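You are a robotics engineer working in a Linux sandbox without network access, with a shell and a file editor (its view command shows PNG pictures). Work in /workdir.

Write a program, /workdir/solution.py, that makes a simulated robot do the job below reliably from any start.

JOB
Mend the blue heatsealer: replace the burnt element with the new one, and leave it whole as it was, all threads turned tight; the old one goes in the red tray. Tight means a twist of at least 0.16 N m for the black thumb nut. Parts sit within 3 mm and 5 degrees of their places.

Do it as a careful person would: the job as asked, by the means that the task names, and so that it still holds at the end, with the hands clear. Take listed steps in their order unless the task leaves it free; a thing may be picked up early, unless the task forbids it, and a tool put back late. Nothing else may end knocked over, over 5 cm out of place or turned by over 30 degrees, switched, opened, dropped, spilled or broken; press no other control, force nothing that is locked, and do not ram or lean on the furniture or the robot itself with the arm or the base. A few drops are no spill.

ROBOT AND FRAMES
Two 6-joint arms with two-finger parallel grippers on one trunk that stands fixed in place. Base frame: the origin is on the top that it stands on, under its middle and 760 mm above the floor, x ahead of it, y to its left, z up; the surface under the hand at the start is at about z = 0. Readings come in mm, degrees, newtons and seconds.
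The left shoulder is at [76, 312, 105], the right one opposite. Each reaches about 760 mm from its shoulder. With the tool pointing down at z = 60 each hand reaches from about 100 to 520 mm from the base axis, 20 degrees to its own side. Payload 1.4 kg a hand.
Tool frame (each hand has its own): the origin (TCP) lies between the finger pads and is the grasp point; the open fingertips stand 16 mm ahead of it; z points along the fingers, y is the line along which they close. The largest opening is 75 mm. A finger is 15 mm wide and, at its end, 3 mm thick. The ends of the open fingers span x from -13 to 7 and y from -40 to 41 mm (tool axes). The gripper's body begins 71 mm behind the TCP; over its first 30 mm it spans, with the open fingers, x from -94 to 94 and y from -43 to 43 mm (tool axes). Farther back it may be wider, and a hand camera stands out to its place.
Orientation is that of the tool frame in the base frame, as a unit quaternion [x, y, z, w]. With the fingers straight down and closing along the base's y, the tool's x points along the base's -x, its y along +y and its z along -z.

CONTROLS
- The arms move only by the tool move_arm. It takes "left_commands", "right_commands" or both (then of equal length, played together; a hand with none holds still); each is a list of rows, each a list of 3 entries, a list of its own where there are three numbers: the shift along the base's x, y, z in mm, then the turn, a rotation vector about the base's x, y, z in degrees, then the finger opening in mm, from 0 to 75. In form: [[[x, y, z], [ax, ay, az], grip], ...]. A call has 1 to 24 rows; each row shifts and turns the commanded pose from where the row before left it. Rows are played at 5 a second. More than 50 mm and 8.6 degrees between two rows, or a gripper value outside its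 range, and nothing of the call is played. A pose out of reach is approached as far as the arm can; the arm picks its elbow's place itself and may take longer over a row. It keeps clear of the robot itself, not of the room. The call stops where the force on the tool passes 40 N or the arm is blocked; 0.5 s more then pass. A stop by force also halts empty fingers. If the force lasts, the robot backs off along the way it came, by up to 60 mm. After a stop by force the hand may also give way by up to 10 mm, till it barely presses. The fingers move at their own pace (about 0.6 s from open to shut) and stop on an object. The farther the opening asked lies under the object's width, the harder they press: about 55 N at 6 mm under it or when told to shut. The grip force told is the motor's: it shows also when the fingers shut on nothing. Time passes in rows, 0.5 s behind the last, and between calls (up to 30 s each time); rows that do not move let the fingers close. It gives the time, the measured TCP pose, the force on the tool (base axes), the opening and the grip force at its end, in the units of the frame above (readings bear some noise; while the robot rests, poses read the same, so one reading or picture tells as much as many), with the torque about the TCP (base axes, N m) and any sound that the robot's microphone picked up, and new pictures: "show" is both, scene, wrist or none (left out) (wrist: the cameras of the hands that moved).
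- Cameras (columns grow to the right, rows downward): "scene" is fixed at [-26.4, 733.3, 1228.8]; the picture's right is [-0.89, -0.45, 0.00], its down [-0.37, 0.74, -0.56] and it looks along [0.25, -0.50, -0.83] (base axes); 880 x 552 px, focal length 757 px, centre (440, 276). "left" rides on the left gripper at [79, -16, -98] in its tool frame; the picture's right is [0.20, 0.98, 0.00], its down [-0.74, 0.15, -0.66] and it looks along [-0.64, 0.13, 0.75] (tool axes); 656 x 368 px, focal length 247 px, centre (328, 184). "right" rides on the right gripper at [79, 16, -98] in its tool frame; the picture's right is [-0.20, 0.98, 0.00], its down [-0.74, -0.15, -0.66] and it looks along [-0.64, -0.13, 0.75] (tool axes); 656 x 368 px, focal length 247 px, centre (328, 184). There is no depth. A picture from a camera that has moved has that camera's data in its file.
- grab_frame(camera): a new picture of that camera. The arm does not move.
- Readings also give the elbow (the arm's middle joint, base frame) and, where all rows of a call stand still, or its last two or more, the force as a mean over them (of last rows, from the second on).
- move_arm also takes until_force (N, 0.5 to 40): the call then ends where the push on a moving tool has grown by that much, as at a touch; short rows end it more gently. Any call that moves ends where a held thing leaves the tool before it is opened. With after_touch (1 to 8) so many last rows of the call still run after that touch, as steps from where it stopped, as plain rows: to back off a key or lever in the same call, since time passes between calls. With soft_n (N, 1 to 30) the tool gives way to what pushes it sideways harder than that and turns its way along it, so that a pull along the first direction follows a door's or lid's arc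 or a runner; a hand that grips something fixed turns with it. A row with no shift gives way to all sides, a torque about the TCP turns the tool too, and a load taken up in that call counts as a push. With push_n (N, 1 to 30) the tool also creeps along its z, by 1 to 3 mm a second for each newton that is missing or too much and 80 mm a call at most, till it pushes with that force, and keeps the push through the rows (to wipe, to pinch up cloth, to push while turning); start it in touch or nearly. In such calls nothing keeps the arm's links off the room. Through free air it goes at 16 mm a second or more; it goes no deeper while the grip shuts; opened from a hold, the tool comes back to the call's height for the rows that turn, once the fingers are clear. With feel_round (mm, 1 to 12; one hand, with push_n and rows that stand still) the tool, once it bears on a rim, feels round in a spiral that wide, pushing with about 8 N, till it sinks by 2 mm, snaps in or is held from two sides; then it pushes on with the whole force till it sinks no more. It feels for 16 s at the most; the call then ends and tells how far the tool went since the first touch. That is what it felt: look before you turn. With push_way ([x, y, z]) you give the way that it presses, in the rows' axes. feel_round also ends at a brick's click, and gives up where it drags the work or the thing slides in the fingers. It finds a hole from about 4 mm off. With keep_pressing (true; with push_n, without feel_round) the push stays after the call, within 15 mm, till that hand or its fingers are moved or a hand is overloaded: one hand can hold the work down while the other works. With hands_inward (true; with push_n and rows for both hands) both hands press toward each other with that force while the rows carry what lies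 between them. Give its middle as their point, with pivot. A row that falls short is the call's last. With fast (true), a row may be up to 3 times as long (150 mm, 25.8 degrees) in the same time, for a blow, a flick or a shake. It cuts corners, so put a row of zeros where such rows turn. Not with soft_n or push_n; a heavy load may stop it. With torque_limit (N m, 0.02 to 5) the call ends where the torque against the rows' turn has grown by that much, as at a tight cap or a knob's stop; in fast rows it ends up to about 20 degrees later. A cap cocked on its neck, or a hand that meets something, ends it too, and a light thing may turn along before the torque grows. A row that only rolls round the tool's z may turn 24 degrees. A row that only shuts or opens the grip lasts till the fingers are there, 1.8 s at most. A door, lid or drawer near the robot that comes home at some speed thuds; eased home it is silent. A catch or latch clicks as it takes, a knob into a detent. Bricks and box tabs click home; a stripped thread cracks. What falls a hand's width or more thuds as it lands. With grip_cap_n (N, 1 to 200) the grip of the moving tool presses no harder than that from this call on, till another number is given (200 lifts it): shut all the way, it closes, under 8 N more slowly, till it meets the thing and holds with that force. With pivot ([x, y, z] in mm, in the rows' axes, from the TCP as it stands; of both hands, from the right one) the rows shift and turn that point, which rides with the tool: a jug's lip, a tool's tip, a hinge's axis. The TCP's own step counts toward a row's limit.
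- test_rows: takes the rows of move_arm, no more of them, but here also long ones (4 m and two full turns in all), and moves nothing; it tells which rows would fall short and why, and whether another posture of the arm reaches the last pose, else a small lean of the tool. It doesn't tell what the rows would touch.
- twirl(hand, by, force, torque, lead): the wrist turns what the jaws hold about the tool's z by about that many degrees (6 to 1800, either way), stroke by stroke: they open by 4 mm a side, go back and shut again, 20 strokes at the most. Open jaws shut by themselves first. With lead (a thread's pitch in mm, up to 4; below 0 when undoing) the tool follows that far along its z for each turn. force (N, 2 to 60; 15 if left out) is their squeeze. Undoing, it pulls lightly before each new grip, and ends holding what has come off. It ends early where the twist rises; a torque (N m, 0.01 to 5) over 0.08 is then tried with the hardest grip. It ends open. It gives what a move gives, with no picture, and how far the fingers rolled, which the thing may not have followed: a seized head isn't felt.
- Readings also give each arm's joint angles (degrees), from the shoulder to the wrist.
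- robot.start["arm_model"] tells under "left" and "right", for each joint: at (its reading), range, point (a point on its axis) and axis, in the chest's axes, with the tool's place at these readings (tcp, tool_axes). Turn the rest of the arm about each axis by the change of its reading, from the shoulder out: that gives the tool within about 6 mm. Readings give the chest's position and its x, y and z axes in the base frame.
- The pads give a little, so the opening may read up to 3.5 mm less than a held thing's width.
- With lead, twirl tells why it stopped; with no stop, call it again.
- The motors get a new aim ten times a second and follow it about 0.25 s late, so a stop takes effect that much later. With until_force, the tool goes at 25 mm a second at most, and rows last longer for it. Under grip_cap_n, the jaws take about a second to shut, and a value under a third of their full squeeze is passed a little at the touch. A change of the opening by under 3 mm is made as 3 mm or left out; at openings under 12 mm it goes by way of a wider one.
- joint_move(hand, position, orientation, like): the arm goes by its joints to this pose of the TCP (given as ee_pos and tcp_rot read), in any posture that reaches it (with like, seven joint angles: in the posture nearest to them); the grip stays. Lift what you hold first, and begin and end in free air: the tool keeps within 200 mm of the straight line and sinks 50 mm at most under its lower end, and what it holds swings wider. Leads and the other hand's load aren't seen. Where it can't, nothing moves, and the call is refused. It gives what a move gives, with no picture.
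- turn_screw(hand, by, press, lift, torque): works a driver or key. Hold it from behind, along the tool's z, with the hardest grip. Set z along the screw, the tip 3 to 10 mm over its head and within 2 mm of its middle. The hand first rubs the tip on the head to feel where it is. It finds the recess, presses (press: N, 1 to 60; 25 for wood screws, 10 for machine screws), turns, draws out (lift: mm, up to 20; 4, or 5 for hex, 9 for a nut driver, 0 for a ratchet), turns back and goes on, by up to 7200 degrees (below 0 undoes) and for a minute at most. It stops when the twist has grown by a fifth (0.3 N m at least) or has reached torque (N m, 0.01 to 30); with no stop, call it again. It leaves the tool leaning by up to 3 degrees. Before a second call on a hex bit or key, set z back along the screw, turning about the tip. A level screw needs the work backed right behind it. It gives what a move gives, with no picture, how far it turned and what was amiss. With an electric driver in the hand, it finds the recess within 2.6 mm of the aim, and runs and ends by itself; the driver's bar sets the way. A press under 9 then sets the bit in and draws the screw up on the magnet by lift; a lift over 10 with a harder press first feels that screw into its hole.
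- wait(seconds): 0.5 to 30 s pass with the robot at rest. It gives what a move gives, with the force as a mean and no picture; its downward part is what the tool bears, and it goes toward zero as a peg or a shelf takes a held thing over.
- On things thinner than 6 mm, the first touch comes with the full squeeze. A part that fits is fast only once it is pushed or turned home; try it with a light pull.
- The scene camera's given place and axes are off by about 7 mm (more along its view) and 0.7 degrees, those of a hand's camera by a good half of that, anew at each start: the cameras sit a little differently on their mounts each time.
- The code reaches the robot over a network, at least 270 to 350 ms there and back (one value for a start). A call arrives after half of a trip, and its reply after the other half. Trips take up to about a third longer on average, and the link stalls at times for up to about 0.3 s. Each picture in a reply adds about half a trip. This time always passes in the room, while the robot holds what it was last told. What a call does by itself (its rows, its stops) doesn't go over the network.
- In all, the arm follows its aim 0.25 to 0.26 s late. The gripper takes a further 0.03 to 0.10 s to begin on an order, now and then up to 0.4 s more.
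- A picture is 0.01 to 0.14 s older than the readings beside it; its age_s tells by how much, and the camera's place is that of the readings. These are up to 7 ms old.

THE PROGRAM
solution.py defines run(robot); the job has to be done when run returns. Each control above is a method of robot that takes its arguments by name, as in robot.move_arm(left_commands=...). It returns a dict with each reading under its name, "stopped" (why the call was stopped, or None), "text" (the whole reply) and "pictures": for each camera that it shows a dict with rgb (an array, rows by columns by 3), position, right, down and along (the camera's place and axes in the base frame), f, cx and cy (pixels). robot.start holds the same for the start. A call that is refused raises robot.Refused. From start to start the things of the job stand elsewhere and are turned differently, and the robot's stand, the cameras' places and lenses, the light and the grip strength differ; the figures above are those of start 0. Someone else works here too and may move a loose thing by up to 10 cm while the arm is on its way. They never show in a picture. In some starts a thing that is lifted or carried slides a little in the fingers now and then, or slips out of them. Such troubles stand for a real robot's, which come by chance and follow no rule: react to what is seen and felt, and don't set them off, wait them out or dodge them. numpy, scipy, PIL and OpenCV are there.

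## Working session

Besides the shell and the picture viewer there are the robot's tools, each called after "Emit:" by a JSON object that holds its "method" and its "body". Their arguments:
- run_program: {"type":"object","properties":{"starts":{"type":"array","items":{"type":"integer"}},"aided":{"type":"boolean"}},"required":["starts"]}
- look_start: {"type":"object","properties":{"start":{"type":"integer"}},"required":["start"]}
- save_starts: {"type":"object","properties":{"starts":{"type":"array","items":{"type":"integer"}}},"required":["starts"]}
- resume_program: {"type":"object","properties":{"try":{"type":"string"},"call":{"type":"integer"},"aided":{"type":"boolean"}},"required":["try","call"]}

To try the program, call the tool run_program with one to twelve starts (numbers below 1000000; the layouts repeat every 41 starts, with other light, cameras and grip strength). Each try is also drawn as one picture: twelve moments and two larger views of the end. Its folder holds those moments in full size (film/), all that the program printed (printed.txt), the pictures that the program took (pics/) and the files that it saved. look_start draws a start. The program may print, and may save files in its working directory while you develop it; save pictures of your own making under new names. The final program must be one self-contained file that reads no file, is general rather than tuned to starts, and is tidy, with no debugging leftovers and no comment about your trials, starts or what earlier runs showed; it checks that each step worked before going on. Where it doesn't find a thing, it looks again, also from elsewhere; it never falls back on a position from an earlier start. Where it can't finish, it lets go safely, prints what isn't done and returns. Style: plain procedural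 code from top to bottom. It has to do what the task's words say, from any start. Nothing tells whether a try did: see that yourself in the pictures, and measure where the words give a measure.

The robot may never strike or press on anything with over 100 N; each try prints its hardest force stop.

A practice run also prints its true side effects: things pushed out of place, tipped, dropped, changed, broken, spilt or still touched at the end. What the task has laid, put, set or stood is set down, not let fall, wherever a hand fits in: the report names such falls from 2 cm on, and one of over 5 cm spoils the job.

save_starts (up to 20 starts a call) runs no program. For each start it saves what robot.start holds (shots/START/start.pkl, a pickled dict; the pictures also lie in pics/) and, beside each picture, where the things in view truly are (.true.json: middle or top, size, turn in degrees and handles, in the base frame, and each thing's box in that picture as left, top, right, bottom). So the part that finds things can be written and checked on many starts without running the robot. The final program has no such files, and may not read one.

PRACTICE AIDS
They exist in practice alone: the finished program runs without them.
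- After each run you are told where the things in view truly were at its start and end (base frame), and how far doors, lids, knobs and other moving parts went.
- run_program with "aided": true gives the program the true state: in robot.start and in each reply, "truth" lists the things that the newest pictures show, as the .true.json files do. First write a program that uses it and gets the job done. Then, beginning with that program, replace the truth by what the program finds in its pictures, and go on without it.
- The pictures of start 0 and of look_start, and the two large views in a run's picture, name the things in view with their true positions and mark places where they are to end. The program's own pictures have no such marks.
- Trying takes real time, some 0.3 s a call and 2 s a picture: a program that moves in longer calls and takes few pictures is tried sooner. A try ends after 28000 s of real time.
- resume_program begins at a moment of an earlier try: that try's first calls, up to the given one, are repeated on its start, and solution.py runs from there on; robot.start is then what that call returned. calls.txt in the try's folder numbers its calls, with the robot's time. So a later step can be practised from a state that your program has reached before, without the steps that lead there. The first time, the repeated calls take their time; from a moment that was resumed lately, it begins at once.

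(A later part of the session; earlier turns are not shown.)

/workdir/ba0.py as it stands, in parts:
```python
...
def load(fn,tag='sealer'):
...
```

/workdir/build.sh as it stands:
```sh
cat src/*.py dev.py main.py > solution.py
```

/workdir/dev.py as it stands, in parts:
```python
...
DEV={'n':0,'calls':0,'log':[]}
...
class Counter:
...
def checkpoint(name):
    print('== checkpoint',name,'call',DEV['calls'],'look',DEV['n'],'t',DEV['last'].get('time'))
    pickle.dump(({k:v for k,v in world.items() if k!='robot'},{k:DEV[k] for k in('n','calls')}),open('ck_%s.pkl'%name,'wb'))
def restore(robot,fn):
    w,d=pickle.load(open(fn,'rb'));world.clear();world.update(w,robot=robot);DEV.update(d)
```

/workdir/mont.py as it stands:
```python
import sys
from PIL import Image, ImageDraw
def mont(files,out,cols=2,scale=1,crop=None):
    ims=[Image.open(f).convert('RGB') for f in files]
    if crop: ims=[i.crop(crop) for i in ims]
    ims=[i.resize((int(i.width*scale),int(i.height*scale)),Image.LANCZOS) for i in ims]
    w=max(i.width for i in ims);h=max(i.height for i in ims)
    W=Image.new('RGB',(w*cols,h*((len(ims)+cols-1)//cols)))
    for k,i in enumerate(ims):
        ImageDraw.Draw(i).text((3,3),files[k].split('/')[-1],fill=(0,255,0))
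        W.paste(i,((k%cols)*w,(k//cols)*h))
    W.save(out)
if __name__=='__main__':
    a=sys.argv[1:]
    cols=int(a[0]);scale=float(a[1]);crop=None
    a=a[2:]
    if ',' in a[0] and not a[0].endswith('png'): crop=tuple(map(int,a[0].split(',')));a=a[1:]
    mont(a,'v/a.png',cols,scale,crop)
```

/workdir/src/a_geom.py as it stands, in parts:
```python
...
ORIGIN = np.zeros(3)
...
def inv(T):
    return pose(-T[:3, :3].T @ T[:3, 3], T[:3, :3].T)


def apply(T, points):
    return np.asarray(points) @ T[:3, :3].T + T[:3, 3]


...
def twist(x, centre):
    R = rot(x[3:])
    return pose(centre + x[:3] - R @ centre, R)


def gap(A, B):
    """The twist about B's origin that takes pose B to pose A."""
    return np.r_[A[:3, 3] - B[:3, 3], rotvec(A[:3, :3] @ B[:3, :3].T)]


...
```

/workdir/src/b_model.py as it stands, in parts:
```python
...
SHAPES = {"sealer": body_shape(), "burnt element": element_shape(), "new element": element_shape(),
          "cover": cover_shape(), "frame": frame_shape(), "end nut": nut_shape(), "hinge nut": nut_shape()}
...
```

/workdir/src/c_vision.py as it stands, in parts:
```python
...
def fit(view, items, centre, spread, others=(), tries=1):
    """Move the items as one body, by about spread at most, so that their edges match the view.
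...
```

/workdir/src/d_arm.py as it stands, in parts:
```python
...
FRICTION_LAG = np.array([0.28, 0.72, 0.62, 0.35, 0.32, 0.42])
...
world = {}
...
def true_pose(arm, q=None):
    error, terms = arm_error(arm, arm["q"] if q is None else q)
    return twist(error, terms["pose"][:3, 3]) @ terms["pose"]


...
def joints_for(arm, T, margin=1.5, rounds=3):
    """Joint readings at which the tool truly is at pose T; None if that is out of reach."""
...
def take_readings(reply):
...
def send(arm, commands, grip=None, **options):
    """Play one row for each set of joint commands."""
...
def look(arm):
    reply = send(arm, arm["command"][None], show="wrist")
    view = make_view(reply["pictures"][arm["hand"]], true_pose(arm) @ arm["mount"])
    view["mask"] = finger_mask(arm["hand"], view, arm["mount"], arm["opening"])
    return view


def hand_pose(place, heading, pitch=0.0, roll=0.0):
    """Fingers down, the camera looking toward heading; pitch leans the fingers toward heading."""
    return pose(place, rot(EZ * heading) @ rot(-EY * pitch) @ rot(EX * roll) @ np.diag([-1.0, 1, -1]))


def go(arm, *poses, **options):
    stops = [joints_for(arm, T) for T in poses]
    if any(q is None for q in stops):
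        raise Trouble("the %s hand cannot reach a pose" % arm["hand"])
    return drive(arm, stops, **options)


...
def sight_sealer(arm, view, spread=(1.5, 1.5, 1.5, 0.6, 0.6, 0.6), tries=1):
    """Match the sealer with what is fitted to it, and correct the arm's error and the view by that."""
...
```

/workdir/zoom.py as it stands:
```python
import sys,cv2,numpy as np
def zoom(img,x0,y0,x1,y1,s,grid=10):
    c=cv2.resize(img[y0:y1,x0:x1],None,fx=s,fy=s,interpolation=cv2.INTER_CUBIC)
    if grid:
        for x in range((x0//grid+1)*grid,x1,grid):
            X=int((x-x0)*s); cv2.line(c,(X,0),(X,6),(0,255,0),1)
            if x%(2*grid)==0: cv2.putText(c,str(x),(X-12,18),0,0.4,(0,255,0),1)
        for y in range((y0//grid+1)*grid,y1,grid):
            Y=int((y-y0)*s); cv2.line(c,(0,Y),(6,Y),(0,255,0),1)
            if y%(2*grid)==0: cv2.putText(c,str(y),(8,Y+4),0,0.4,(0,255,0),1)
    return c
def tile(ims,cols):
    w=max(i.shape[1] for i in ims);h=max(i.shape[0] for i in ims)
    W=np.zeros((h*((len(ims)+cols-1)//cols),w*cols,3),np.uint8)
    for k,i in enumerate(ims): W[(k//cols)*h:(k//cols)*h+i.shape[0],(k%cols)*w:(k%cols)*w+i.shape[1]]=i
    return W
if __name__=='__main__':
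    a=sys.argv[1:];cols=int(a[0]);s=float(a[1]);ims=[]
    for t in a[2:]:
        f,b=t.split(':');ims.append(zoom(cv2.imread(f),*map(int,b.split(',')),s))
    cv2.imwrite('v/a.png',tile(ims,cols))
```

```bash
cd /workdir && cat >> src/d_arm.py <<'EOF'
def settle(arm, T, within=0.5, height=1.0, points=ORIGIN[None], rounds=25, **options):
    """Creep to pose T until the given points of the tool are within so many mm of their places."""
    for _ in range(rounds):
        miss = apply(true_pose(arm), points) - apply(T, points)
        if np.linalg.norm(miss[:, :2], axis=1).max() < within and np.abs(miss[:, 2]).max() < height:
            return True
        q = joints_for(arm, T, 0.5)
        if q is None:
            return False
        way, lag = q - arm["q"], arm["command"] - arm["q"]
        slack = (np.abs(way) > 0.06) & (lag * np.sign(way) < 0.6 * FRICTION_LAG)
        lag = np.where(slack, 0.6 * FRICTION_LAG * np.sign(way), np.clip(lag, -2 * FRICTION_LAG, 2 * FRICTION_LAG))
        goal = arm["q"] + lag + 0.7 * way
        send(arm, [(arm["command"] + goal) / 2, goal], **options)
    return False


EOF
cat > main.py <<'EOF'
def run(robot):
    robot=Counter(robot);restore(robot,'/workdir/runs/006_start8/ck_a.pkl');arm=world['arms']['right'];S=world['poses']['sealer']
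    rng=np.random.default_rng(0)
    T0=S@hand_pose((-45,0,115),0,20);ns=[]
    for k in range(16):
        T=twist(rng.normal(size=6)*[2,2,2,.3,.3,.3],T0[:3,3])@T0
        go(arm,T);c=DEV['calls'];m0=gap(true_pose(arm),T);ok=settle(arm,T,.4,1.0);ns.append(DEV['calls']-c)
    print(ns)
    for h in (-60,-90,-30):
        T=S@hand_pose((-114,0,115),h);print(h,joints_for(arm,T))
    T=S@hand_pose((-114,0,115),-60)
    go(arm,T,grip=40);v=look(arm);f=sight_sealer(arm,v,(3,3,3,1,1,1));print(f['twist'],f['share'])
    T=S@hand_pose((-114,0,100),-60)
    go(arm,T);v=look(arm);f=sight_sealer(arm,v);print(f['twist'],f['share'])
    T=S@hand_pose((-114,0,86.5),-60)
    go(arm,T);print(settle(arm,T,.6,.8));v=look(arm);f=sight_sealer(arm,v);print(f['twist'],f['share'],gap(true_pose(arm),T))
    checkpoint('b')
    for k in range(3):
        r=robot.twirl(hand='right',by=-180,force=30,lead=-0.8,torque=0.6);print(r['text']);take_readings(r);print([k for k in r if not k.startswith(('left','right'))])
        print(gap(true_pose(arm),T),arm['q']);arm['command']=arm['q']
        p=robot.grab_frame(camera='right')
EOF
sh build.sh
```

```text
(no output)
```

Emit:
{"method": "resume_program", "body": {"try": "006_start8", "call": 9, "aided": true}}

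```text
start 8: the program ran to its end; ended at 281 s after 148 calls; force stops 0; side effects: mend sealer is still touched; picture: runs/007_start8/film.png
truly, at the start (base frame, mm): element middle [210.0, -230.0, 18.0], turned -90.0 degrees; brown element cover middle [350.0, -62.0, 65.0], turned -90.0 degrees; clamp frame middle [350.0, -62.0, 68.0], turned -90.0 degrees; black thumb nut middle [350.0, 52.0, 73.0], turned -90.0 degrees; black thumb nut middle [350.0, -176.0, 73.0], turned -90.0 degrees; burnt element middle [350.0, -62.0, 64.0], turned -90.0 degrees; scrap tray top [390.0, -370.0, 4.0], turned 0.0 degrees; red tray middle [390.0, -370.0, 11.0], turned 0.0 degrees; leaflet middle [542.0, -80.0, 133.0], turned -97.0 degrees; blue heatsealer middle [344.0, 54.0, 167.0], turned -90.0 degrees; bead basin middle [726.0, 306.0, 36.0], turned -84.0 degrees; bag of mixed beads middle [726.0, 306.0, 20.0], turned 90.0 degrees; bag of mixed beads middle [737.0, 324.0, 55.0], turned 140.0 degrees; cream flask middle [722.0, 472.0, 73.0], turned 90.0 degrees; filled white mailer middle [377.0, 741.0, 23.0], turned 90.0 degrees
truly, at the end (base frame, mm): element middle [210.0, -230.0, 18.0], turned -90.0 degrees; brown element cover middle [350.0, -62.0, 65.0], turned -90.0 degrees; clamp frame middle [350.0, -62.0, 68.0], turned -90.0 degrees; black thumb nut middle [350.0, 52.0, 73.0], turned -90.0 degrees; black thumb nut middle [350.0, -176.0, 74.0], turned 73.0 degrees; burnt element middle [350.0, -61.0, 64.0], turned -90.0 degrees; scrap tray top [390.0, -370.0, 4.0], turned 0.0 degrees; blue heatsealer middle [344.0, 53.0, 167.0], turned -90.0 degrees; leaflet middle [542.0, -80.0, 133.0], turned -97.0 degrees; red tray middle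 [390.0, -370.0, 11.0], turned 0.0 degrees; bead basin middle [726.0, 306.0, 36.0], turned -84.0 degrees; bag of mixed beads middle [726.0, 306.0, 20.0], turned 90.0 degrees; bag of mixed beads middle [737.0, 324.0, 55.0], turned 140.0 degrees; cream flask middle [722.0, 472.0, 73.0], turned 90.0 degrees; filled white mailer middle [377.0, 741.0, 23.0], turned 90.0 degrees
 [0.5, 0.3, 0.2]
right_mean force: [0.31, 0.29, -0.05]
right_torque: [0.0, 0.0, -0.02]
right_opening: 59.0
right_grip_force: 0.1
right_joint angles: [23.3, 16.6, 0.0, 93.8, 66.4, 87.7, -3.9]
right_elbow: [148.0, -261.9, 357.9]
chest position: [-0.0, -0.1, 104.9]
chest axes: [[1.0, 0.0, 0.0], [0.0, 1.0, 0.0], [0.0, 0.0, 1.0]]
fingers rolled: -180.0
strokes: 3
['stopped', 'text', 'time', 'chest position', 'chest axes', 'fingers rolled', 'strokes', 'truth', 'pictures']
[-1.21 -0.69 -1.85  1.08  0.06 -1.33] [23.33 16.65 93.71 66.46 87.75 -3.93]
time: 256.8
left_ee_pos: [396.0, 297.6, 137.7]
left_tcp_rot: [-0.003, 1.0, -0.003, 0.0]
left_contact_force: [0.0, 0.2, 0.2]
left_mean force: [0.16, 0.0, -0.15]
left_torque: [0.01, 0.02, 0.02]
left_opening: 75.0
left_grip_force: 0.1
left_joint angles: [0.2, 24.7, 0.0, 71.6, 83.8, 89.6, 0.6]
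left_elbow: [190.0, 299.9, 345.0]
right_ee_pos: [351.3, -171.6, 85.2]
right_tcp_rot: [-0.22, 0.975, 0.032, 0.025]
right_contact_force: [0.1, 0.6, -0.7]
right_mean force: [-0.1, 0.54, 0.21]
right_torque: [-0.03, -0.04, 0.03]
right_opening: 39.1
right_grip_force: 0.0
right_joint angles: [22.6, 17.0, 0.0, 93.6, 66.0, 86.9, -2.7]
right_elbow: [150.0, -263.2, 358.0]
chest position: [-0.0, -0.1, 104.9]
chest axes: [[1.0, 0.0, 0.0], [0.0, 1.0, 0.0], [0.0, 0.0, 1.0]]
fingers rolled: -180.0
strokes: 3
['stopped', 'text', 'time', 'chest position', 'chest axes', 'fingers rolled', 'strokes', 'truth', 'pictures']
[ 1.39 -0.2  -3.03  2.02  0.16 -3.21] [22.56 17.01 93.53 66.   86.88 -2.77]
time: 280.0
left_ee_pos: [396.0, 297.6, 137.7]
left_tcp_rot: [-0.003, 1.0, -0.003, 0.0]
left_contact_force: [0.7, -0.2, -0.5]
left_mean force: [-0.15, -0.06, 0.05]
left_torque: [-0.01, -0.02, 0.0]
left_opening: 75.0
left_grip_force: 0.0
left_joint angles: [0.2, 24.7, 0.0, 71.6, 83.8, 89.6, 0.6]
left_elbow: [190.0, 299.9, 345.0]
right_ee_pos: [352.1, -172.0, 84.3]
right_tcp_rot: [-0.191, 0.981, 0.03, 0.024]
right_contact_force: [-0.7, -0.2, 0.5]
right_mean force: [0.32, -0.86, 0.31]
right_torque: [-0.04, 0.0, 0.0]
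right_opening: 39.7
right_grip_force: 0.1
right_joint angles: [22.2, 17.2, 0.0, 93.6, 65.8, 87.2, 0.2]
right_elbow: [151.0, -263.0, 356.9]
chest position: [-0.0, -0.1, 104.9]
chest axes: [[1.0, 0.0, 0.0], [0.0, 1.0, 0.0], [0.0, 0.0, 1.0]]
fingers rolled: -180.0
strokes: 3
['stopped', 'text', 'time', 'chest position', 'chest axes', 'fingers rolled', 'strokes', 'truth', 'pictures']
[ 1.89 -0.03 -3.91  1.89  0.25 -6.58] [22.17 17.25 93.45 65.93 87.16  0.23]
```

```bash
cd /workdir && grep -v '^left_\|^chest\|elbow' runs/007_start8/printed.txt | head -40; ls runs/007_start8/pics runs/007_start8/looks; python mont.py 2 1 runs/007_start8/pics/*right.png
```

```text
[10, 3, 10, 12, 4, 0, 6, 8, 2, 22, 3, 8, 15, 1, 7, 5]
-60 [23.9  16.96 86.54 73.68 88.97 -4.57]
-90 [20.2  16.28 87.45 73.44 89.08 21.8 ]
-30 [ 27.46  15.36  88.54  73.26  88.86 -31.08]
[-0.71 -0.4  -0.31  0.06  0.05  0.14] 0.9209809264305178
[-0.78 -0.04  0.54 -0.15 -0.01  0.06] 0.9331436699857752
True
[-0.19  0.59  0.06  0.06  0.31  0.18] 0.9226100151745068 [ 0.36 -0.62 -0.46 -0.22 -0.05 -0.02]
== checkpoint b call 151 look 8 t 207.2
time: 234.3
right_ee_pos: [348.5, -171.9, 86.5]
right_tcp_rot: [-0.236, 0.971, 0.024, 0.024]
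right_contact_force: [0.5, 0.3, 0.2]
right_mean force: [0.31, 0.29, -0.05]
right_torque: [0.0, 0.0, -0.02]
right_opening: 59.0
right_grip_force: 0.1
right_joint angles: [23.3, 16.6, 0.0, 93.8, 66.4, 87.7, -3.9]
fingers rolled: -180.0
strokes: 3
['stopped', 'text', 'time', 'chest position', 'chest axes', 'fingers rolled', 'strokes', 'truth', 'pictures']
[-1.21 -0.69 -1.85  1.08  0.06 -1.33] [23.33 16.65 93.71 66.46 87.75 -3.93]
time: 256.8
right_ee_pos: [351.3, -171.6, 85.2]
right_tcp_rot: [-0.22, 0.975, 0.032, 0.025]
right_contact_force: [0.1, 0.6, -0.7]
right_mean force: [-0.1, 0.54, 0.21]
right_torque: [-0.03, -0.04, 0.03]
right_opening: 39.1
right_grip_force: 0.0
right_joint angles: [22.6, 17.0, 0.0, 93.6, 66.0, 86.9, -2.7]
fingers rolled: -180.0
strokes: 3
['stopped', 'text', 'time', 'chest position', 'chest axes', 'fingers rolled', 'strokes', 'truth', 'pictures']
[ 1.39 -0.2  -3.03  2.02  0.16 -3.21] [22.56 17.01 93.53 66.   86.88 -2.77]
time: 280.0
right_ee_pos: [352.1, -172.0, 84.3]
right_tcp_rot: [-0.191, 0.981, 0.03, 0.024]
right_contact_force: [-0.7, -0.2, 0.5]
right_mean force: [0.32, -0.86, 0.31]
runs/007_start8/looks:
006.pkl
007.pkl
008.pkl

runs/007_start8/pics:
013_right.json
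013_right.png
174_right.json
174_right.png
176_right.json
176_right.png
183_right.json
183_right.png
186_right.json
186_right.png
189_right.json
189_right.png
192_right.json
192_right.png
```

View /workdir/v/a.png

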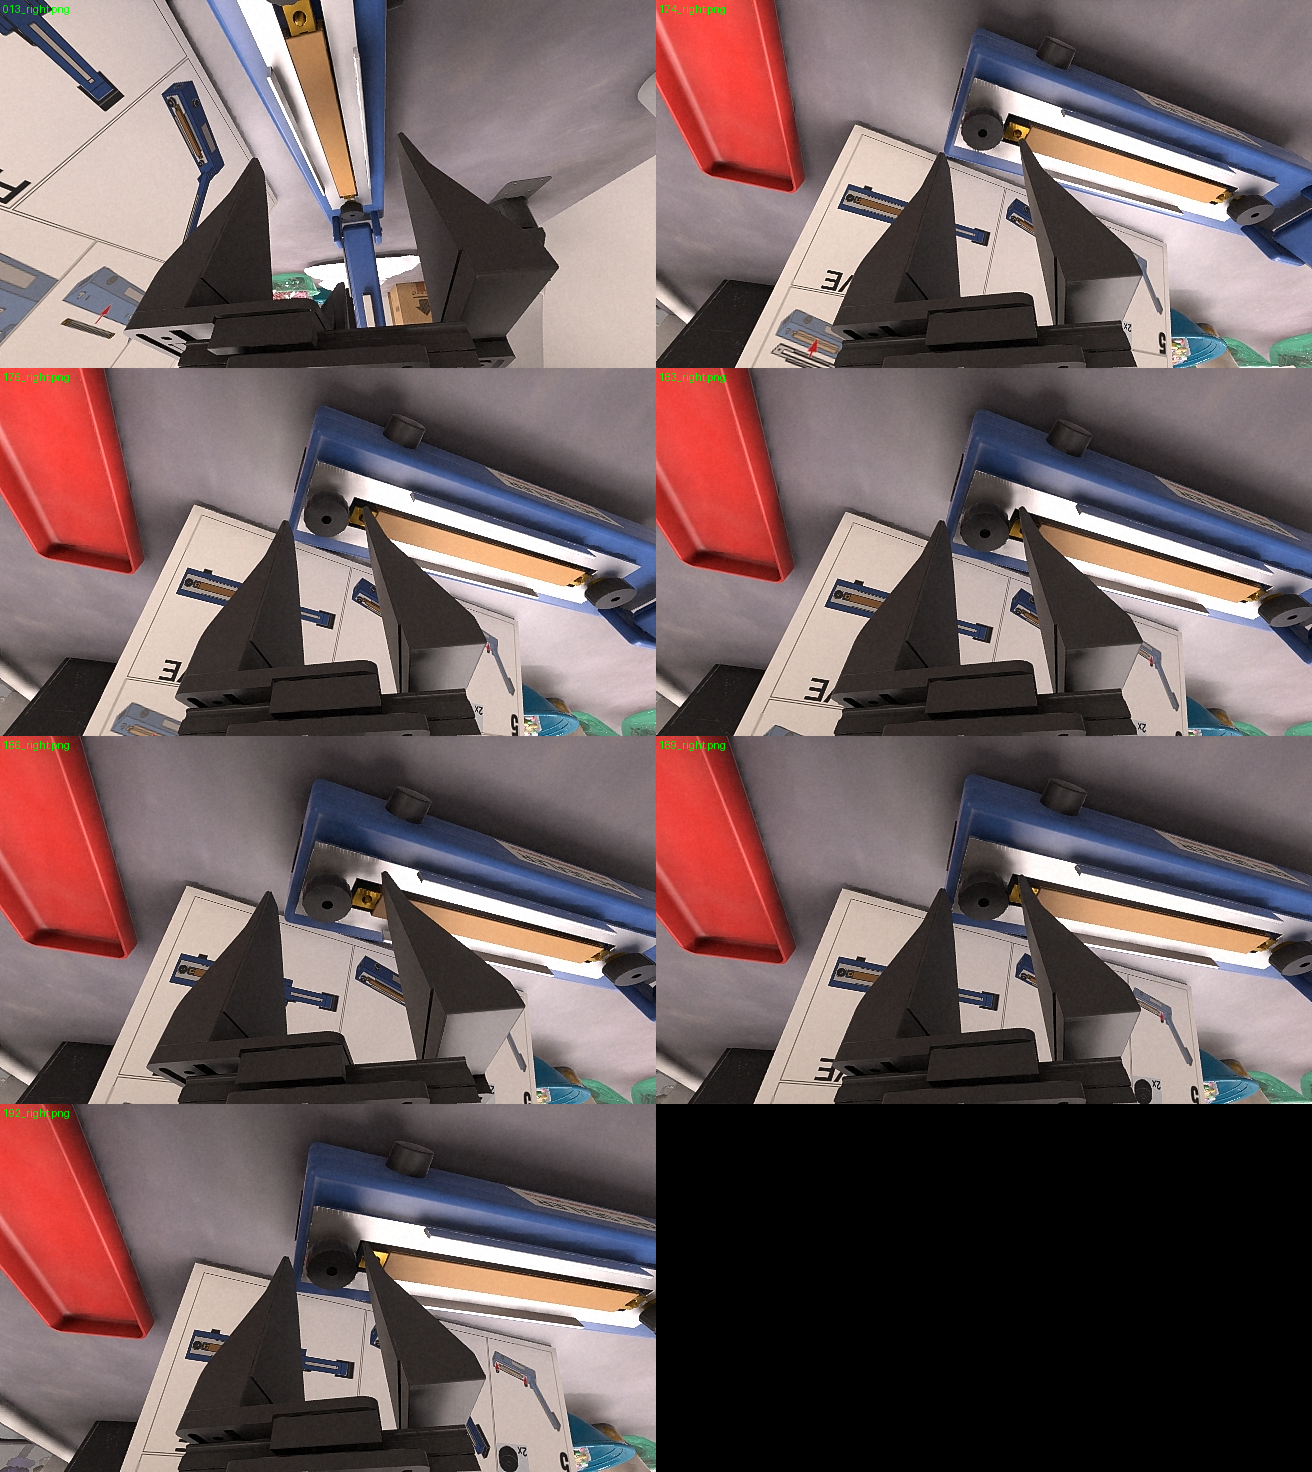

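```bash
cd /workdir && cat >> dev.py <<'EOF'
def tr(name=None):
    return [(x['name'],x.get('centre'),x.get('yaw',x.get('turn'))) for x in DEV['last'].get('truth',[]) if name is None or name in x['name']]
EOF
python - <<'EOF'
import json,glob
print(json.dumps(json.load(open(glob.glob('/workdir/shots/8/pics/*scene.true.json')[0])))[:1500])
EOF
cat > main.py <<'EOF'
def run(robot):
    robot=Counter(robot);restore(robot,'/workdir/runs/007_start8/ck_b.pkl');arm=world['arms']['right'];S=world['poses']['sealer']
    z=86.5
    def at(h,z): return S@hand_pose((-114,0,z),h)
    for h in range(-170,70,20): print(h,joints_for(arm,at(h,z)))
    h0,h1=-130,-10
    send(arm,[arm['command']],36)
    go(arm,*[at(h,z+2) for h in np.linspace(-60,h0,6)])
    for k in range(14):
        settle(arm,at(h0,z),1,1)
        if k<2:
            v=look(arm);f=sight_sealer(arm,v);print(f['twist'],f['share']);settle(arm,at(h0,z),1,1)
        send(arm,[arm['command']]*1,15,grip_cap_n=40);o=arm['opening'],arm['squeeze']
        go(arm,*[at(h,z+.3) for h in np.linspace(h0,h1,9)[1:]],free=False)
        m=gap(true_pose(arm),at(h1,z));F=arm['force'].copy(),arm['torque'].copy()
        v=look(arm);f=sight_sealer(arm,v)
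        z0=true_pose(arm)[2,3]
        go(arm,at(h1,z+6),free=False)
        print(k,o,'miss',m,'F',*F,'vis',f['twist'][:3],'lift %.1f'%(true_pose(arm)[2,3]-z0),arm['force'],[(t[1],t[2]) for t in tr('nut') if t[1][1]<-100])
        if true_pose(arm)[2,3]-z0>3.5: break
        go(arm,at(h1,z),free=False)
        send(arm,[arm['command']]*1,34)
        z+=.3
        go(arm,*[at(h,z) for h in np.linspace(h1,h0,9)[1:]])
    checkpoint('c')
    v=look(arm)
EOF
sh build.sh
```

```text
{"time_s": 0.0, "things": [{"name": "element", "centre": [210.0, -230.0, 18.0], "size": [196.0, 12.0, 8.0], "yaw": -90.0, "tilt": 0, "foot_top_z": [14.0, 22.0], "box": [464, 292, 531, 386]}, {"name": "brown element cover", "centre": [350.0, -62.0, 65.0], "size": [168.0, 40.0, 10.0], "yaw": -90.0, "tilt": 0, "foot_top_z": [60.0, 70.0], "box": [313, 314, 393, 407]}, {"name": "clamp frame", "centre": [350.0, -62.0, 68.0], "size": [254.0, 48.0, 12.0], "yaw": -90.0, "tilt": 0, "foot_top_z": [62.0, 74.0], "box": [285, 294, 418, 435]}, {"name": "black thumb nut", "centre": [350.0, 52.0, 73.0], "size": [26.0, 26.0, 16.0], "yaw": -90.0, "tilt": 0, "foot_top_z": [65.0, 81.0], "box": [294, 404, 315, 425]}, {"name": "black thumb nut", "centre": [350.0, -176.0, 73.0], "size": [26.0, 26.0, 16.0], "yaw": -90.0, "tilt": 0, "foot_top_z": [65.0, 81.0], "box": [390, 292, 408, 309]}, {"name": "burnt element", "centre": [350.0, -62.0, 64.0], "size": [196.0, 12.0, 8.0], "yaw": -90.0, "tilt": 0, "foot_top_z": [60.0, 68.0], "box": [311, 310, 397, 414]}, {"name": "scrap tray", "top": [390.0, -370.0, 4.0], "size": [244.0, 79.0], "yaw": 0.0}, {"name": "red tray", "centre": [390.0, -370.0, 11.0], "size": [250.0, 85.0, 22.0], "yaw": 0.0, "tilt": 0, "foot_top_z": [0.0, 22.0], "box": [371, 204, 517, 287]}, {"name": "leaflet",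 "centre": [542.0, -80.0, 133.0], "size": [420.0, 193.0, 265.0], "yaw": -97.0, "tilt": 0, "foot_top_z": [0.0, 265.0], "box": [61, 110, 397, 425]}, {"name": "blue heatsealer", "centre":
```

```bash
cd /workdir && tail -12 runs/007_start8/calls.txt; wc -l runs/007_start8/calls.txt; head -3 runs/007_start8/calls.txt
```

```text
146 200.8 s move_arm
147 202.1 s move_arm
148 203.5 s move_arm
149 204.8 s move_arm
150 206.1 s move_arm
151 207.2 s move_arm
152 234.3 s twirl
153 234.7 s grab_frame
154 256.8 s twirl
155 257.2 s grab_frame
156 280.0 s twirl
157 280.4 s grab_frame
157 runs/007_start8/calls.txt
1 2.8 s move_arm
2 3.9 s move_arm
3 5.3 s move_arm
```

Emit:
{"method": "resume_program", "body": {"try": "007_start8", "call": 151, "aided": true}}

```text
start 8: the program ran to its end; ended at 492 s after 115 calls; force stops 0; side effects: none; picture: runs/008_start8/film.png
truly, at the start (base frame, mm): element middle [210.0, -230.0, 18.0], turned -90.0 degrees; brown element cover middle [350.0, -62.0, 65.0], turned -90.0 degrees; clamp frame middle [350.0, -62.0, 68.0], turned -90.0 degrees; black thumb nut middle [350.0, 52.0, 73.0], turned -90.0 degrees; black thumb nut middle [350.0, -176.0, 73.0], turned -90.0 degrees; burnt element middle [350.0, -62.0, 64.0], turned -90.0 degrees; scrap tray top [390.0, -370.0, 4.0], turned 0.0 degrees; red tray middle [390.0, -370.0, 11.0], turned 0.0 degrees; leaflet middle [542.0, -80.0, 133.0], turned -97.0 degrees; blue heatsealer middle [344.0, 54.0, 167.0], turned -90.0 degrees; bead basin middle [726.0, 306.0, 36.0], turned -84.0 degrees; bag of mixed beads middle [726.0, 306.0, 20.0], turned 90.0 degrees; bag of mixed beads middle [737.0, 324.0, 55.0], turned 140.0 degrees; cream flask middle [722.0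, 472.0, 73.0], turned 90.0 degrees; filled white mailer middle [377.0, 741.0, 23.0], turned 90.0 degrees
truly, at the end (base frame, mm): element middle [210.0, -230.0, 18.0], turned -90.0 degrees; brown element cover middle [350.0, -62.0, 65.0], turned -90.0 degrees; clamp frame middle [350.0, -62.0, 68.0], turned -90.0 degrees; black thumb nut middle [350.0, 52.0, 73.0], turned -90.0 degrees; black thumb nut middle [350.0, -176.0, 77.0], turned 154.0 degrees; burnt element middle [350.0, -62.0, 64.0], turned -90.0 degrees; scrap tray top [390.0, -370.0, 4.0], turned 0.0 degrees; blue heatsealer middle [344.0, 53.0, 167.0], turned -90.0 degrees; leaflet middle [542.0, -80.0, 133.0], turned -97.0 degrees; red tray middle [390.0, -370.0, 11.0], turned 0.0 degrees; bead basin middle [726.0, 306.0, 36.0], turned -84.0 degrees; bag of mixed beads middle [726.0, 306.0, 20.0], turned 90.0 degrees; bag of mixed beads middle [737.0, 324.0, 55.0], turned 140.0 degrees; cream flask middle [722.0, 472.0, 73.0], turned 90.0 degrees; filled white mailer middle [377.0, 741.0, 23.0], turned 90.0 degrees
0.58  0.32] lift 0.3 [-0.7 -0.9 -7.4] [([350.0, -176.0, 73.0], 31.0)]
[-0.27 -0.32  0.21  0.01 -0.07  0.02] 0.8858131487889274
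1 (24.6, 36.6) miss [-0.51 -0.24 -0.83  0.1  -0.38 -0.62] F [0.4 0.6 0.4] [-0.08 -0.24 -0.03] vis [-0.18 -0.5  -0.07] lift 0.1 [-2.6 -0.9 -4.4] [([350.0, -176.0, 74.0], 151.0)]
2 (24.4, 32.3) miss [-0.15  0.01 -0.56 -0.07  0.07 -0.87] F [ 0.5 -1.   0. ] [-0.01 -0.22 -0.03] vis [ 0.09 -0.42  0.4 ] lift 0.6 [-2.  -0.3 -6.3] [([350.0, -176.0, 74.0], -89.0)]
3 (24.4, 35.5) miss [-0.39  0.25 -1.23  0.12 -0.07 -0.31] F [-0.4  0.3  0.8] [ 0.   -0.36 -0.05] vis [-0.24 -0.39  0.13] lift 0.6 [ -2.7  -1.7 -10.1] [([350.0, -176.0, 74.0], 32.0)]
4 (24.4, 36.3) miss [-0.13  0.05 -0.03  0.03 -0.14 -0.3 ] F [ 1.1 -0.6  0.7] [-0.03  0.23 -0.06] vis [-0.03 -0.16  0.13] lift 0.4 [-1.  -0.7 -8.4] [([350.0, -176.0, 74.0], 152.0)]
5 (24.4, 33.2) miss [-0.32  1.21 -0.77  0.1  -0.05 -0.14] F [2.4 0.4 0.7] [-0.05  0.23 -0.05] vis [-0.2  -0.21  0.1 ] lift 0.5 [-1.4 -1.  -6.9] [([350.0, -176.0, 75.0], -88.0)]
6 (24.4, 36.2) miss [-0.29  0.51 -0.27 -0.05 -0.19 -0.55] F [ 0.  -0.5  0.5] [ 0.07 -0.31 -0.06] vis [ 0.01 -0.16  0.01] lift 0.7 [-0.9  0.6 -6.6] [([350.0, -176.0, 75.0], 33.0)]
7 (24.6, 32.3) miss [-0.37 -0.06  0.3  -0.12 -0.1  -0.29] F [ 1.2 -0.1  1.2] [ 0.01  0.11 -0.03] vis [-0.09  0.25 -0.05] lift 0.4 [-1.4 -2.3 -8.5] [([350.0, -176.0, 75.0], 153.0)]
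8 (24.4, 32.3) miss [-0.68  0.72  0.22 -0.11 -0.31 -0.46] F [0.9 1.6 1.1] [-0.11 -0.09 -0.05] vis [-0.42 -0.21  0.2 ] lift -0.3 [-1.6 -1.6 -5.2] [([350.0, -176.0, 75.0], -87.0)]
9 (24.6, 32.3) miss [-0.57 -0.35  0.24 -0.66 -0.22 -0.44] F [2.4 0.1 1.3] [ 0.    0.16 -0.05] vis [-0.11 -0.03  0.22] lift 0.4 [-0.4 -1.3 -6.3] [([350.0, -176.0, 76.0], 34.0)]
10 (24.6, 32.6) miss [-0.25 -0.28 -0.86 -0.13  0.08 -0.45] F [ 1.6  1.  -0.1] [ 0.03  0.02 -0.04] vis [ 0.01 -0.41 -0.21] lift 1.0 [-0.7 -0.6 -7.5] [([350.0, -176.0, 76.0], 154.0)]
11 (24.1, 35.9) miss [-0.46  1.32 -0.9   0.16 -0.12 -0.69] F [-0.7  0.2 -0.1] [-0.07 -0.33 -0.04] vis [-0.55 -0.19  0.02] lift 0.6 [-1.6 -1.  -9. ] [([350.0, -176.0, 76.0], -86.0)]
12 (24.4, 36.4) miss [-0.53  0.1   0.03  0.3  -0.47 -0.12] F [ 2.  -0.1 -0.7] [-0.04  0.13  0.04] vis [-0.21 -0.33 -0.21] lift 0.1 [-3.8 -0.3  0.6] [([350.0, -176.0, 77.0], 33.0)]
13 (24.4, 32.6) miss [-0.32  0.96  0.37  0.07 -0.53 -0.36] F [ 0.3 -0.4  0.1] [-0.01  0.03 -0.01] vis [-0.4  -0.21 -0.24] lift 0.3 [-1.4 -1.3 -5.1] [([350.0, -176.0, 77.0], 154.0)]
== checkpoint c call 265 look 24 t 490.4
```

```bash
cd /workdir && head -14 runs/008_start8/printed.txt; cat > main.py <<'EOF'
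def run(robot):
    robot=Counter(robot);restore(robot,'/workdir/runs/008_start8/ck_c.pkl');arm=world['arms']['right'];S=world['poses']['sealer']
    z=86.5+3.7
    def at(h,z): return S@hand_pose((-114,0,z),h)
    h0,h1=-130,-10
    world['fitted'].remove('end nut')
    for k in range(14,60):
        settle(arm,at(h0,z),1,1)
        send(arm,[arm['command']]*1,15,grip_cap_n=40);o=arm['opening'],arm['squeeze']
        go(arm,*[at(h,z+.3) for h in np.linspace(h0,h1,9)[1:]],free=False)
        m=gap(true_pose(arm),at(h1,z));F=arm['force'].copy(),arm['torque'].copy()
        z0=true_pose(arm)[2,3]
        go(arm,at(h1,z+5),free=False)
        v=look(arm)
        print(k,'miss',m[:3],'lift %.1f'%(true_pose(arm)[2,3]-z0),arm['force'],[(t[1],t[2]) for t in tr('nut') if t[1][1]<-100])
        if true_pose(arm)[2,3]-z0>2.5: break
        go(arm,at(h1,z),free=False)
        send(arm,[arm['command']]*1,34)
        z+=.267
        go(arm,*[at(h,z) for h in np.linspace(h1,h0,9)[1:]])
    checkpoint('c')
    go(arm,at(h1,z+12),free=False)
    v=look(arm)
    go(arm,at(h1,z+30),free=False)
    v=look(arm)
EOF
sh build.sh
```

```text
-170 [ 15.13   6.36 105.91  65.    89.25  96.65]
-150 [ 15.31   9.56 102.26  65.42  89.21  76.84]
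-130 [16.36 12.52 98.7  66.   89.13 57.89]
-110 [18.09 14.93 95.67 66.62 88.99 39.6 ]
-90 [20.28 16.56 93.53 67.13 88.87 21.77]
-70 [22.73 17.27 92.56 67.4  88.77  4.17]
-50 [ 25.54  16.99  92.88  67.37  88.7  -13.45]
-30 [ 27.84  15.74  94.44  67.02  88.64 -31.14]
-10 [ 29.79  13.65  97.04  66.48  88.6  -49.18]
10 [ 31.15  10.9  100.38  65.9   88.59 -67.8 ]
30 [ 31.73   7.76 104.05  65.4   88.61 -87.21]
50 [  31.35    4.59  107.6    65.06   88.65 -107.59]
[-0.79  0.37 -0.34  0.04  0.05 -0.03] 0.9140893470790378
0 (24.6, 32.1) miss [-1.06 -0.47 -0.46 -0.31  0.01 -0.45] F [0.6 0.1 0.9] [-0.04  0.05 -0.06] vis [-0.75 -0.58  0.32] lift 0.3 [-0.7 -0.9 -7.4] [([350.0, -176.0, 73.0], 31.0)]
```

Emit:
{"method": "resume_program", "body": {"try": "008_start8", "call": 265, "aided": true}}

```text
start 8: the program ran to its end; ended at 563 s after 32 calls; force stops 0; side effects: clamp nut is still touched; picture: runs/009_start8/film.png
truly, at the start (base frame, mm): element middle [210.0, -230.0, 18.0], turned -90.0 degrees; brown element cover middle [350.0, -62.0, 65.0], turned -90.0 degrees; clamp frame middle [350.0, -62.0, 68.0], turned -90.0 degrees; black thumb nut middle [350.0, 52.0, 73.0], turned -90.0 degrees; black thumb nut middle [350.0, -176.0, 73.0], turned -90.0 degrees; burnt element middle [350.0, -62.0, 64.0], turned -90.0 degrees; scrap tray top [390.0, -370.0, 4.0], turned 0.0 degrees; red tray middle [390.0, -370.0, 11.0], turned 0.0 degrees; leaflet middle [542.0, -80.0, 133.0], turned -97.0 degrees; blue heatsealer middle [344.0, 54.0, 167.0], turned -90.0 degrees; bead basin middle [726.0, 306.0, 36.0], turned -84.0 degrees; bag of mixed beads middle [726.0, 306.0, 20.0], turned 90.0 degrees; bag of mixed beads middle [737.0, 324.0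, 55.0], turned 140.0 degrees; cream flask middle [722.0, 472.0, 73.0], turned 90.0 degrees; filled white mailer middle [377.0, 741.0, 23.0], turned 90.0 degrees
truly, at the end (base frame, mm): element middle [210.0, -230.0, 18.0], turned -90.0 degrees; brown element cover middle [350.0, -62.0, 65.0], turned -90.0 degrees; clamp frame middle [350.0, -62.0, 68.0], turned -90.0 degrees; black thumb nut middle [350.0, 52.0, 73.0], turned -90.0 degrees; black thumb nut middle [350.0, -176.0, 107.0], turned -87.0 degrees; burnt element middle [350.0, -62.0, 64.0], turned -90.0 degrees; scrap tray top [390.0, -370.0, 4.0], turned 0.0 degrees; blue heatsealer middle [344.0, 53.0, 167.0], turned -90.0 degrees; leaflet middle [542.0, -80.0, 133.0], turned -97.0 degrees; red tray middle [390.0, -370.0, 11.0], turned 0.0 degrees; bead basin middle [726.0, 306.0, 36.0], turned -84.0 degrees; bag of mixed beads middle [726.0, 306.0, 20.0], turned 90.0 degrees; bag of mixed beads middle [737.0, 324.0, 55.0], turned 140.0 degrees; cream flask middle [722.0, 472.0, 73.0], turned 90.0 degrees; filled white mailer middle [377.0, 741.0, 23.0], turned 90.0 degrees
14 miss [-0.26 -0.04  0.05] lift -0.1 [-1.2 -0.5 -4.7] [([350.0, -176.0, 77.0], -86.0)]
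15 miss [-0.35  0.15  0.37] lift -0.2 [-3.2 -1.3 -4.3] [([350.0, -176.0, 77.0], 34.0)]
16 miss [-0.44  0.15 -0.78] lift 0.1 [-2.6 -1.2 -9.1] [([350.0, -176.0, 78.0], 153.0)]
17 miss [-0.3   0.31 -0.35] lift 5.5 [-0.5 -0.1 -0.6] [([350.0, -176.0, 83.0], -87.0)]
== checkpoint c call 293 look 28 t 557.5
```

```bash
cd /workdir && ls runs/009_start8/pics; python zoom.py 2 3 $(for f in $(ls runs/009_start8/pics/*right.png | tail -4); do echo $f:230,60,450,220; done)
```

```text
320_right.json
320_right.png
328_right.json
328_right.png
335_right.json
335_right.png
346_right.json
346_right.png
348_right.json
348_right.png
350_right.json
350_right.png
```

View /workdir/v/a.png

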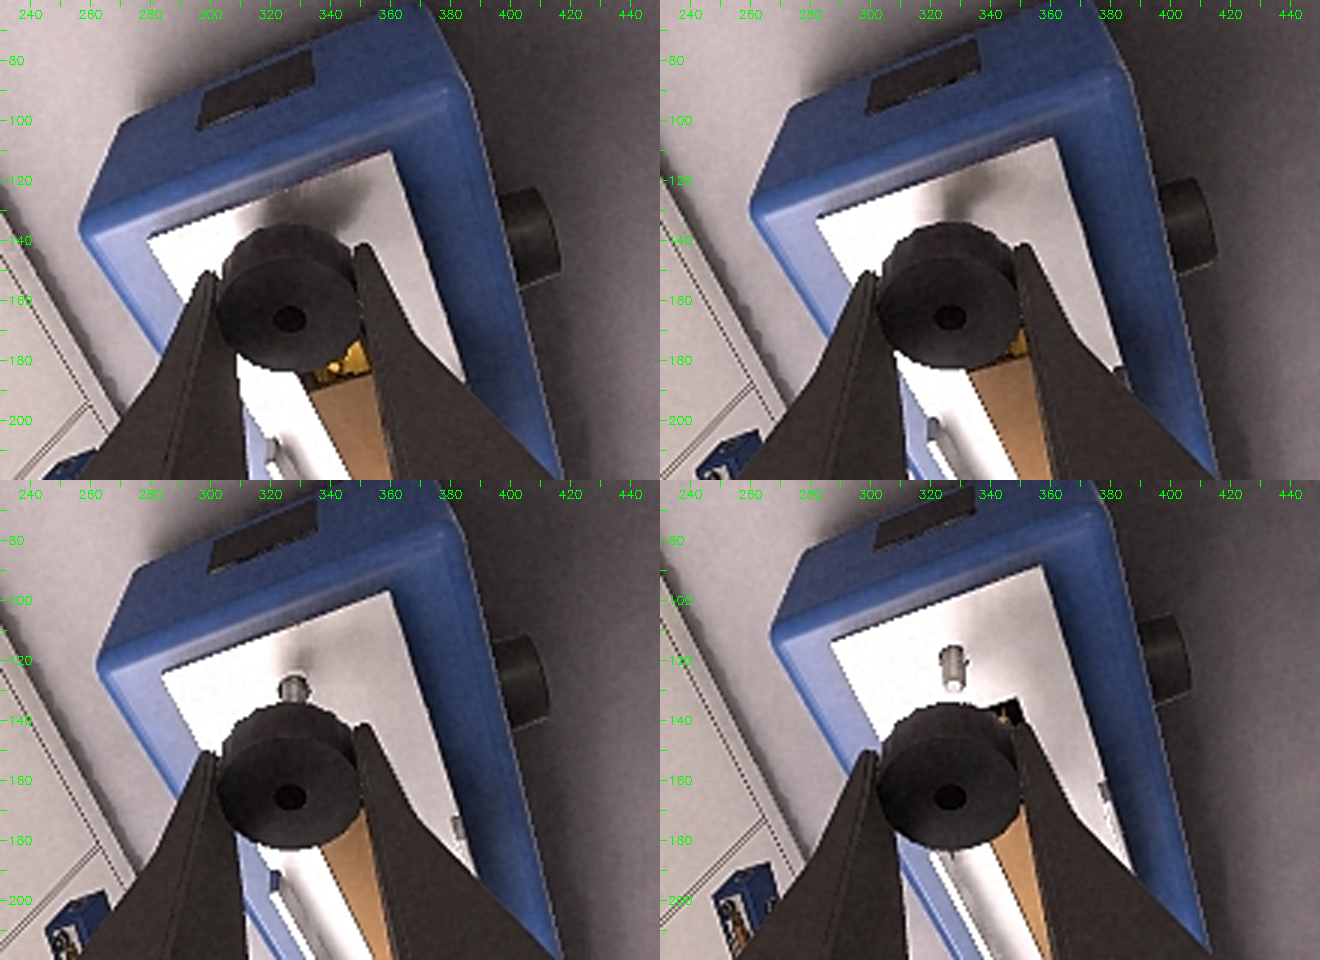

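```bash
cd /workdir && cat > main.py <<'EOF'
def run(robot):
    robot=Counter(robot);restore(robot,'/workdir/runs/009_start8/ck_c.pkl');arm=world['arms']['right'];S=world['poses']['sealer']
    def at(h,z,d=(0,0)): return S@hand_pose((-114+d[0],d[1],z),h)
    h0,h1=-130,-10
    go(arm,at(h1,115),free=False)
    for h in (-50,-90,-130,-170,-130,-90,-50,-10,30):
        go(arm,at(h,118))
        if h in (-170,-90,-10,30): v=look(arm);f=sight_sealer(arm,v)
    go(arm,at(h1,108));v=look(arm);f=sight_sealer(arm,v)
    tool=true_pose(arm);N=tool@inv(hand_pose((0,0,86.5-65),0))
    f=fit(v,[(SHAPES['end nut'],N)],N[:3,3],(1.5,1.5,1.5,2,2,.01));print('nut in hand',f['twist'],f['share'],np.sqrt(np.diag(f['cov'])))
    d=(1.5,0)
    go(arm,at(h1,101,d));print(settle(arm,at(h1,101,d),.4,1))
    checkpoint('d')
    for z in (98,95,92,89,86,83):
        go(arm,at(h1,z,d),free=False);print(z,gap(true_pose(arm),at(h1,z)),arm['force'])
    v=look(arm);print(tr('nut'))
    z=91.3
    for k in range(22):
        r=go(arm,*[at(h,z-(4 if k==0 else 1)) for h in np.linspace(h1,h0,9)[1:]],free=False,torque_limit=0.25)
        m=gap(true_pose(arm),at(h0,z));F=arm['force'].copy(),arm['torque'].copy()
        if r['stopped']:
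            print(r['text']);v=look(arm);print(arm['torque'],tr('nut'));break
        if k<2:
            z0=true_pose(arm)[2,3]
            go(arm,at(h0,z+5),free=False);print('lift %.1f'%(true_pose(arm)[2,3]-z0),arm['force'])
            go(arm,at(h0,z),free=False)
        v=look(arm)
        print(k,'miss',m[:3],*F,[(t[1],t[2]) for t in tr('nut') if t[1][1]<-100])
        send(arm,[arm['command']]*1,34)
        z-=.267
        go(arm,*[at(h,z) for h in np.linspace(h0,h1,9)[1:]])
        settle(arm,at(h1,z),1,1)
        send(arm,[arm['command']]*1,15,grip_cap_n=40)
    checkpoint('e')
EOF
sh build.sh
```

```text
(no output)
```

Emit:
{"method": "resume_program", "body": {"try": "009_start8", "call": 293, "aided": true}}

```text
start 8: the program ran to its end; ended at 928 s after 146 calls; force stops 0; side effects: clamp nut is still touched; picture: runs/010_start8/film.png
truly, at the start (base frame, mm): element middle [210.0, -230.0, 18.0], turned -90.0 degrees; brown element cover middle [350.0, -62.0, 65.0], turned -90.0 degrees; clamp frame middle [350.0, -62.0, 68.0], turned -90.0 degrees; black thumb nut middle [350.0, 52.0, 73.0], turned -90.0 degrees; black thumb nut middle [350.0, -176.0, 73.0], turned -90.0 degrees; burnt element middle [350.0, -62.0, 64.0], turned -90.0 degrees; scrap tray top [390.0, -370.0, 4.0], turned 0.0 degrees; red tray middle [390.0, -370.0, 11.0], turned 0.0 degrees; leaflet middle [542.0, -80.0, 133.0], turned -97.0 degrees; blue heatsealer middle [344.0, 54.0, 167.0], turned -90.0 degrees; bead basin middle [726.0, 306.0, 36.0], turned -84.0 degrees; bag of mixed beads middle [726.0, 306.0, 20.0], turned 90.0 degrees; bag of mixed beads middle [737.0, 324.0, 55.0], turned 140.0 degrees; cream flask middle [722.0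, 472.0, 73.0], turned 90.0 degrees; filled white mailer middle [377.0, 741.0, 23.0], turned 90.0 degrees
truly, at the end (base frame, mm): element middle [210.0, -230.0, 18.0], turned -90.0 degrees; brown element cover middle [350.0, -62.0, 65.0], turned -90.0 degrees; clamp frame middle [350.0, -62.0, 68.0], turned -90.0 degrees; black thumb nut middle [350.0, 52.0, 73.0], turned -90.0 degrees; black thumb nut middle [350.0, -176.0, 73.0], turned -112.0 degrees; burnt element middle [350.0, -62.0, 64.0], turned -90.0 degrees; scrap tray top [390.0, -370.0, 4.0], turned 0.0 degrees; blue heatsealer middle [344.0, 53.0, 167.0], turned -90.0 degrees; leaflet middle [542.0, -80.0, 133.0], turned -97.0 degrees; red tray middle [390.0, -370.0, 11.0], turned 0.0 degrees; bead basin middle [726.0, 306.0, 36.0], turned -84.0 degrees; bag of mixed beads middle [726.0, 306.0, 20.0], turned 90.0 degrees; bag of mixed beads middle [737.0, 324.0, 55.0], turned 140.0 degrees; cream flask middle [722.0, 472.0, 73.0], turned 90.0 degrees; filled white mailer middle [377.0, 741.0, 23.0], turned 90.0 degrees
s [ 0.35 -0.81 -0.37] [-0.3  0.   0.4] [ 0.24 -0.24 -0.02] [([349.0, -176.0, 77.0], 34.0)]
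5 miss [-0.42 -0.48 -0.4 ] [ 0.8 -0.6  0.4] [ 0.19 -0.06  0.03] [([349.0, -176.0, 76.0], -84.0)]
6 miss [ 0.01 -0.33  0.65] [2.4 0.9 1.8] [0.01 0.19 0.04] [([349.0, -176.0, 76.0], 156.0)]
7 miss [-0.52 -0.56  1.04] [1.  0.7 1. ] [ 0.03 -0.03  0.04] [([349.0, -176.0, 76.0], 36.0)]
8 miss [-0.52 -0.33 -0.47] [-0.3 -0.3 -0.7] [ 0.34 -0.25  0.01] [([349.0, -176.0, 75.0], -83.0)]
9 miss [ 0.19 -0.66  1.2 ] [ 0.5 -2.4  2. ] [ 0.25 -0.11  0.1 ] [([349.0, -176.0, 75.0], 157.0)]
10 miss [-0.19 -0.21  0.23] [-0.4 -0.8  0.9] [ 0.38 -0.22  0.02] [([349.0, -176.0, 75.0], 36.0)]
11 miss [-0.19 -0.17  0.47] [0.  0.8 1.2] [ 0.17 -0.22  0.05] [([349.0, -176.0, 75.0], -82.0)]
12 miss [ 0.23 -0.49  0.7 ] [ 0.8 -1.2  1.6] [0.17 0.02 0.04] [([349.0, -176.0, 74.0], 158.0)]
13 miss [ 0.47 -0.56  0.84] [2.2 0.  2.3] [-0.15  0.22  0.05] [([349.0, -176.0, 74.0], 37.0)]
14 miss [ 0.6  -0.75 -0.03] [ 2.4 -0.4  2.1] [ 0.01 -0.04  0.03] [([349.0, -176.0, 74.0], -83.0)]
15 miss [ 0.08 -0.47  0.78] [1.7 0.7 2.5] [-0.09  0.11  0.01] [([349.0, -176.0, 74.0], 157.0)]
16 miss [-0.37  0.19  0.2 ] [ 0.2 -0.8  0.8] [0.14 0.05 0.02] [([349.0, -176.0, 73.0], 37.0)]
17 miss [ 1.   -1.04  0.08] [ 1.7 -0.1  2.8] [-0.14  0.2   0.09] [([349.0, -176.0, 73.0], -84.0)]
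   [call 438 move_arm stopped: stopped in row 7 (right hand): the torque grew by the amount asked; the commanded pose is now the measured one]
time: 927.0
left_ee_pos: [396.0, 297.6, 137.7]
left_tcp_rot: [-0.003, 1.0, -0.003, 0.0]
left_contact_force: [0.1, -0.5, -0.1]
left_torque: [-0.03, -0.01, 0.0]
left_opening: 75.0
left_grip_force: 0.1
left_joint angles: [0.2, 24.7, 0.0, 71.6, 83.8, 89.6, 0.6]
left_elbow: [190.0, 299.9, 345.0]
right_ee_pos: [348.5, -171.5, 86.8]
right_tcp_rot: [-0.429, 0.903, 0.01, 0.017]
right_contact_force: [-0.2, 1.0, 0.1]
right_torque: [-0.2, -0.14, -0.03]
right_opening: 24.4
right_grip_force: 36.0
right_joint angles: [26.7, 16.9, 0.0, 93.5, 67.7, 88.9, -24.1]
right_elbow: [146.0, -257.1, 358.0]
right joints allow a turn about the tool's z of: [150.0, -90.0]
chest position: [-0.0, -0.1, 104.9]
chest axes: [[1.0, 0.0, 0.0], [0.0, 1.0, 0.0], [0.0, 0.0, 1.0]]
stopped in row 7 (right hand): the torque grew by the amount asked; the commanded pose is now the measured one
[-0.1  -0.09 -0.06] [('black thumb nut', [350.0, 52.0, 73.0], -90.0), ('black thumb nut', [350.0, -176.0, 73.0], -112.0)]
== checkpoint e call 439 look 54 t 928.0
```

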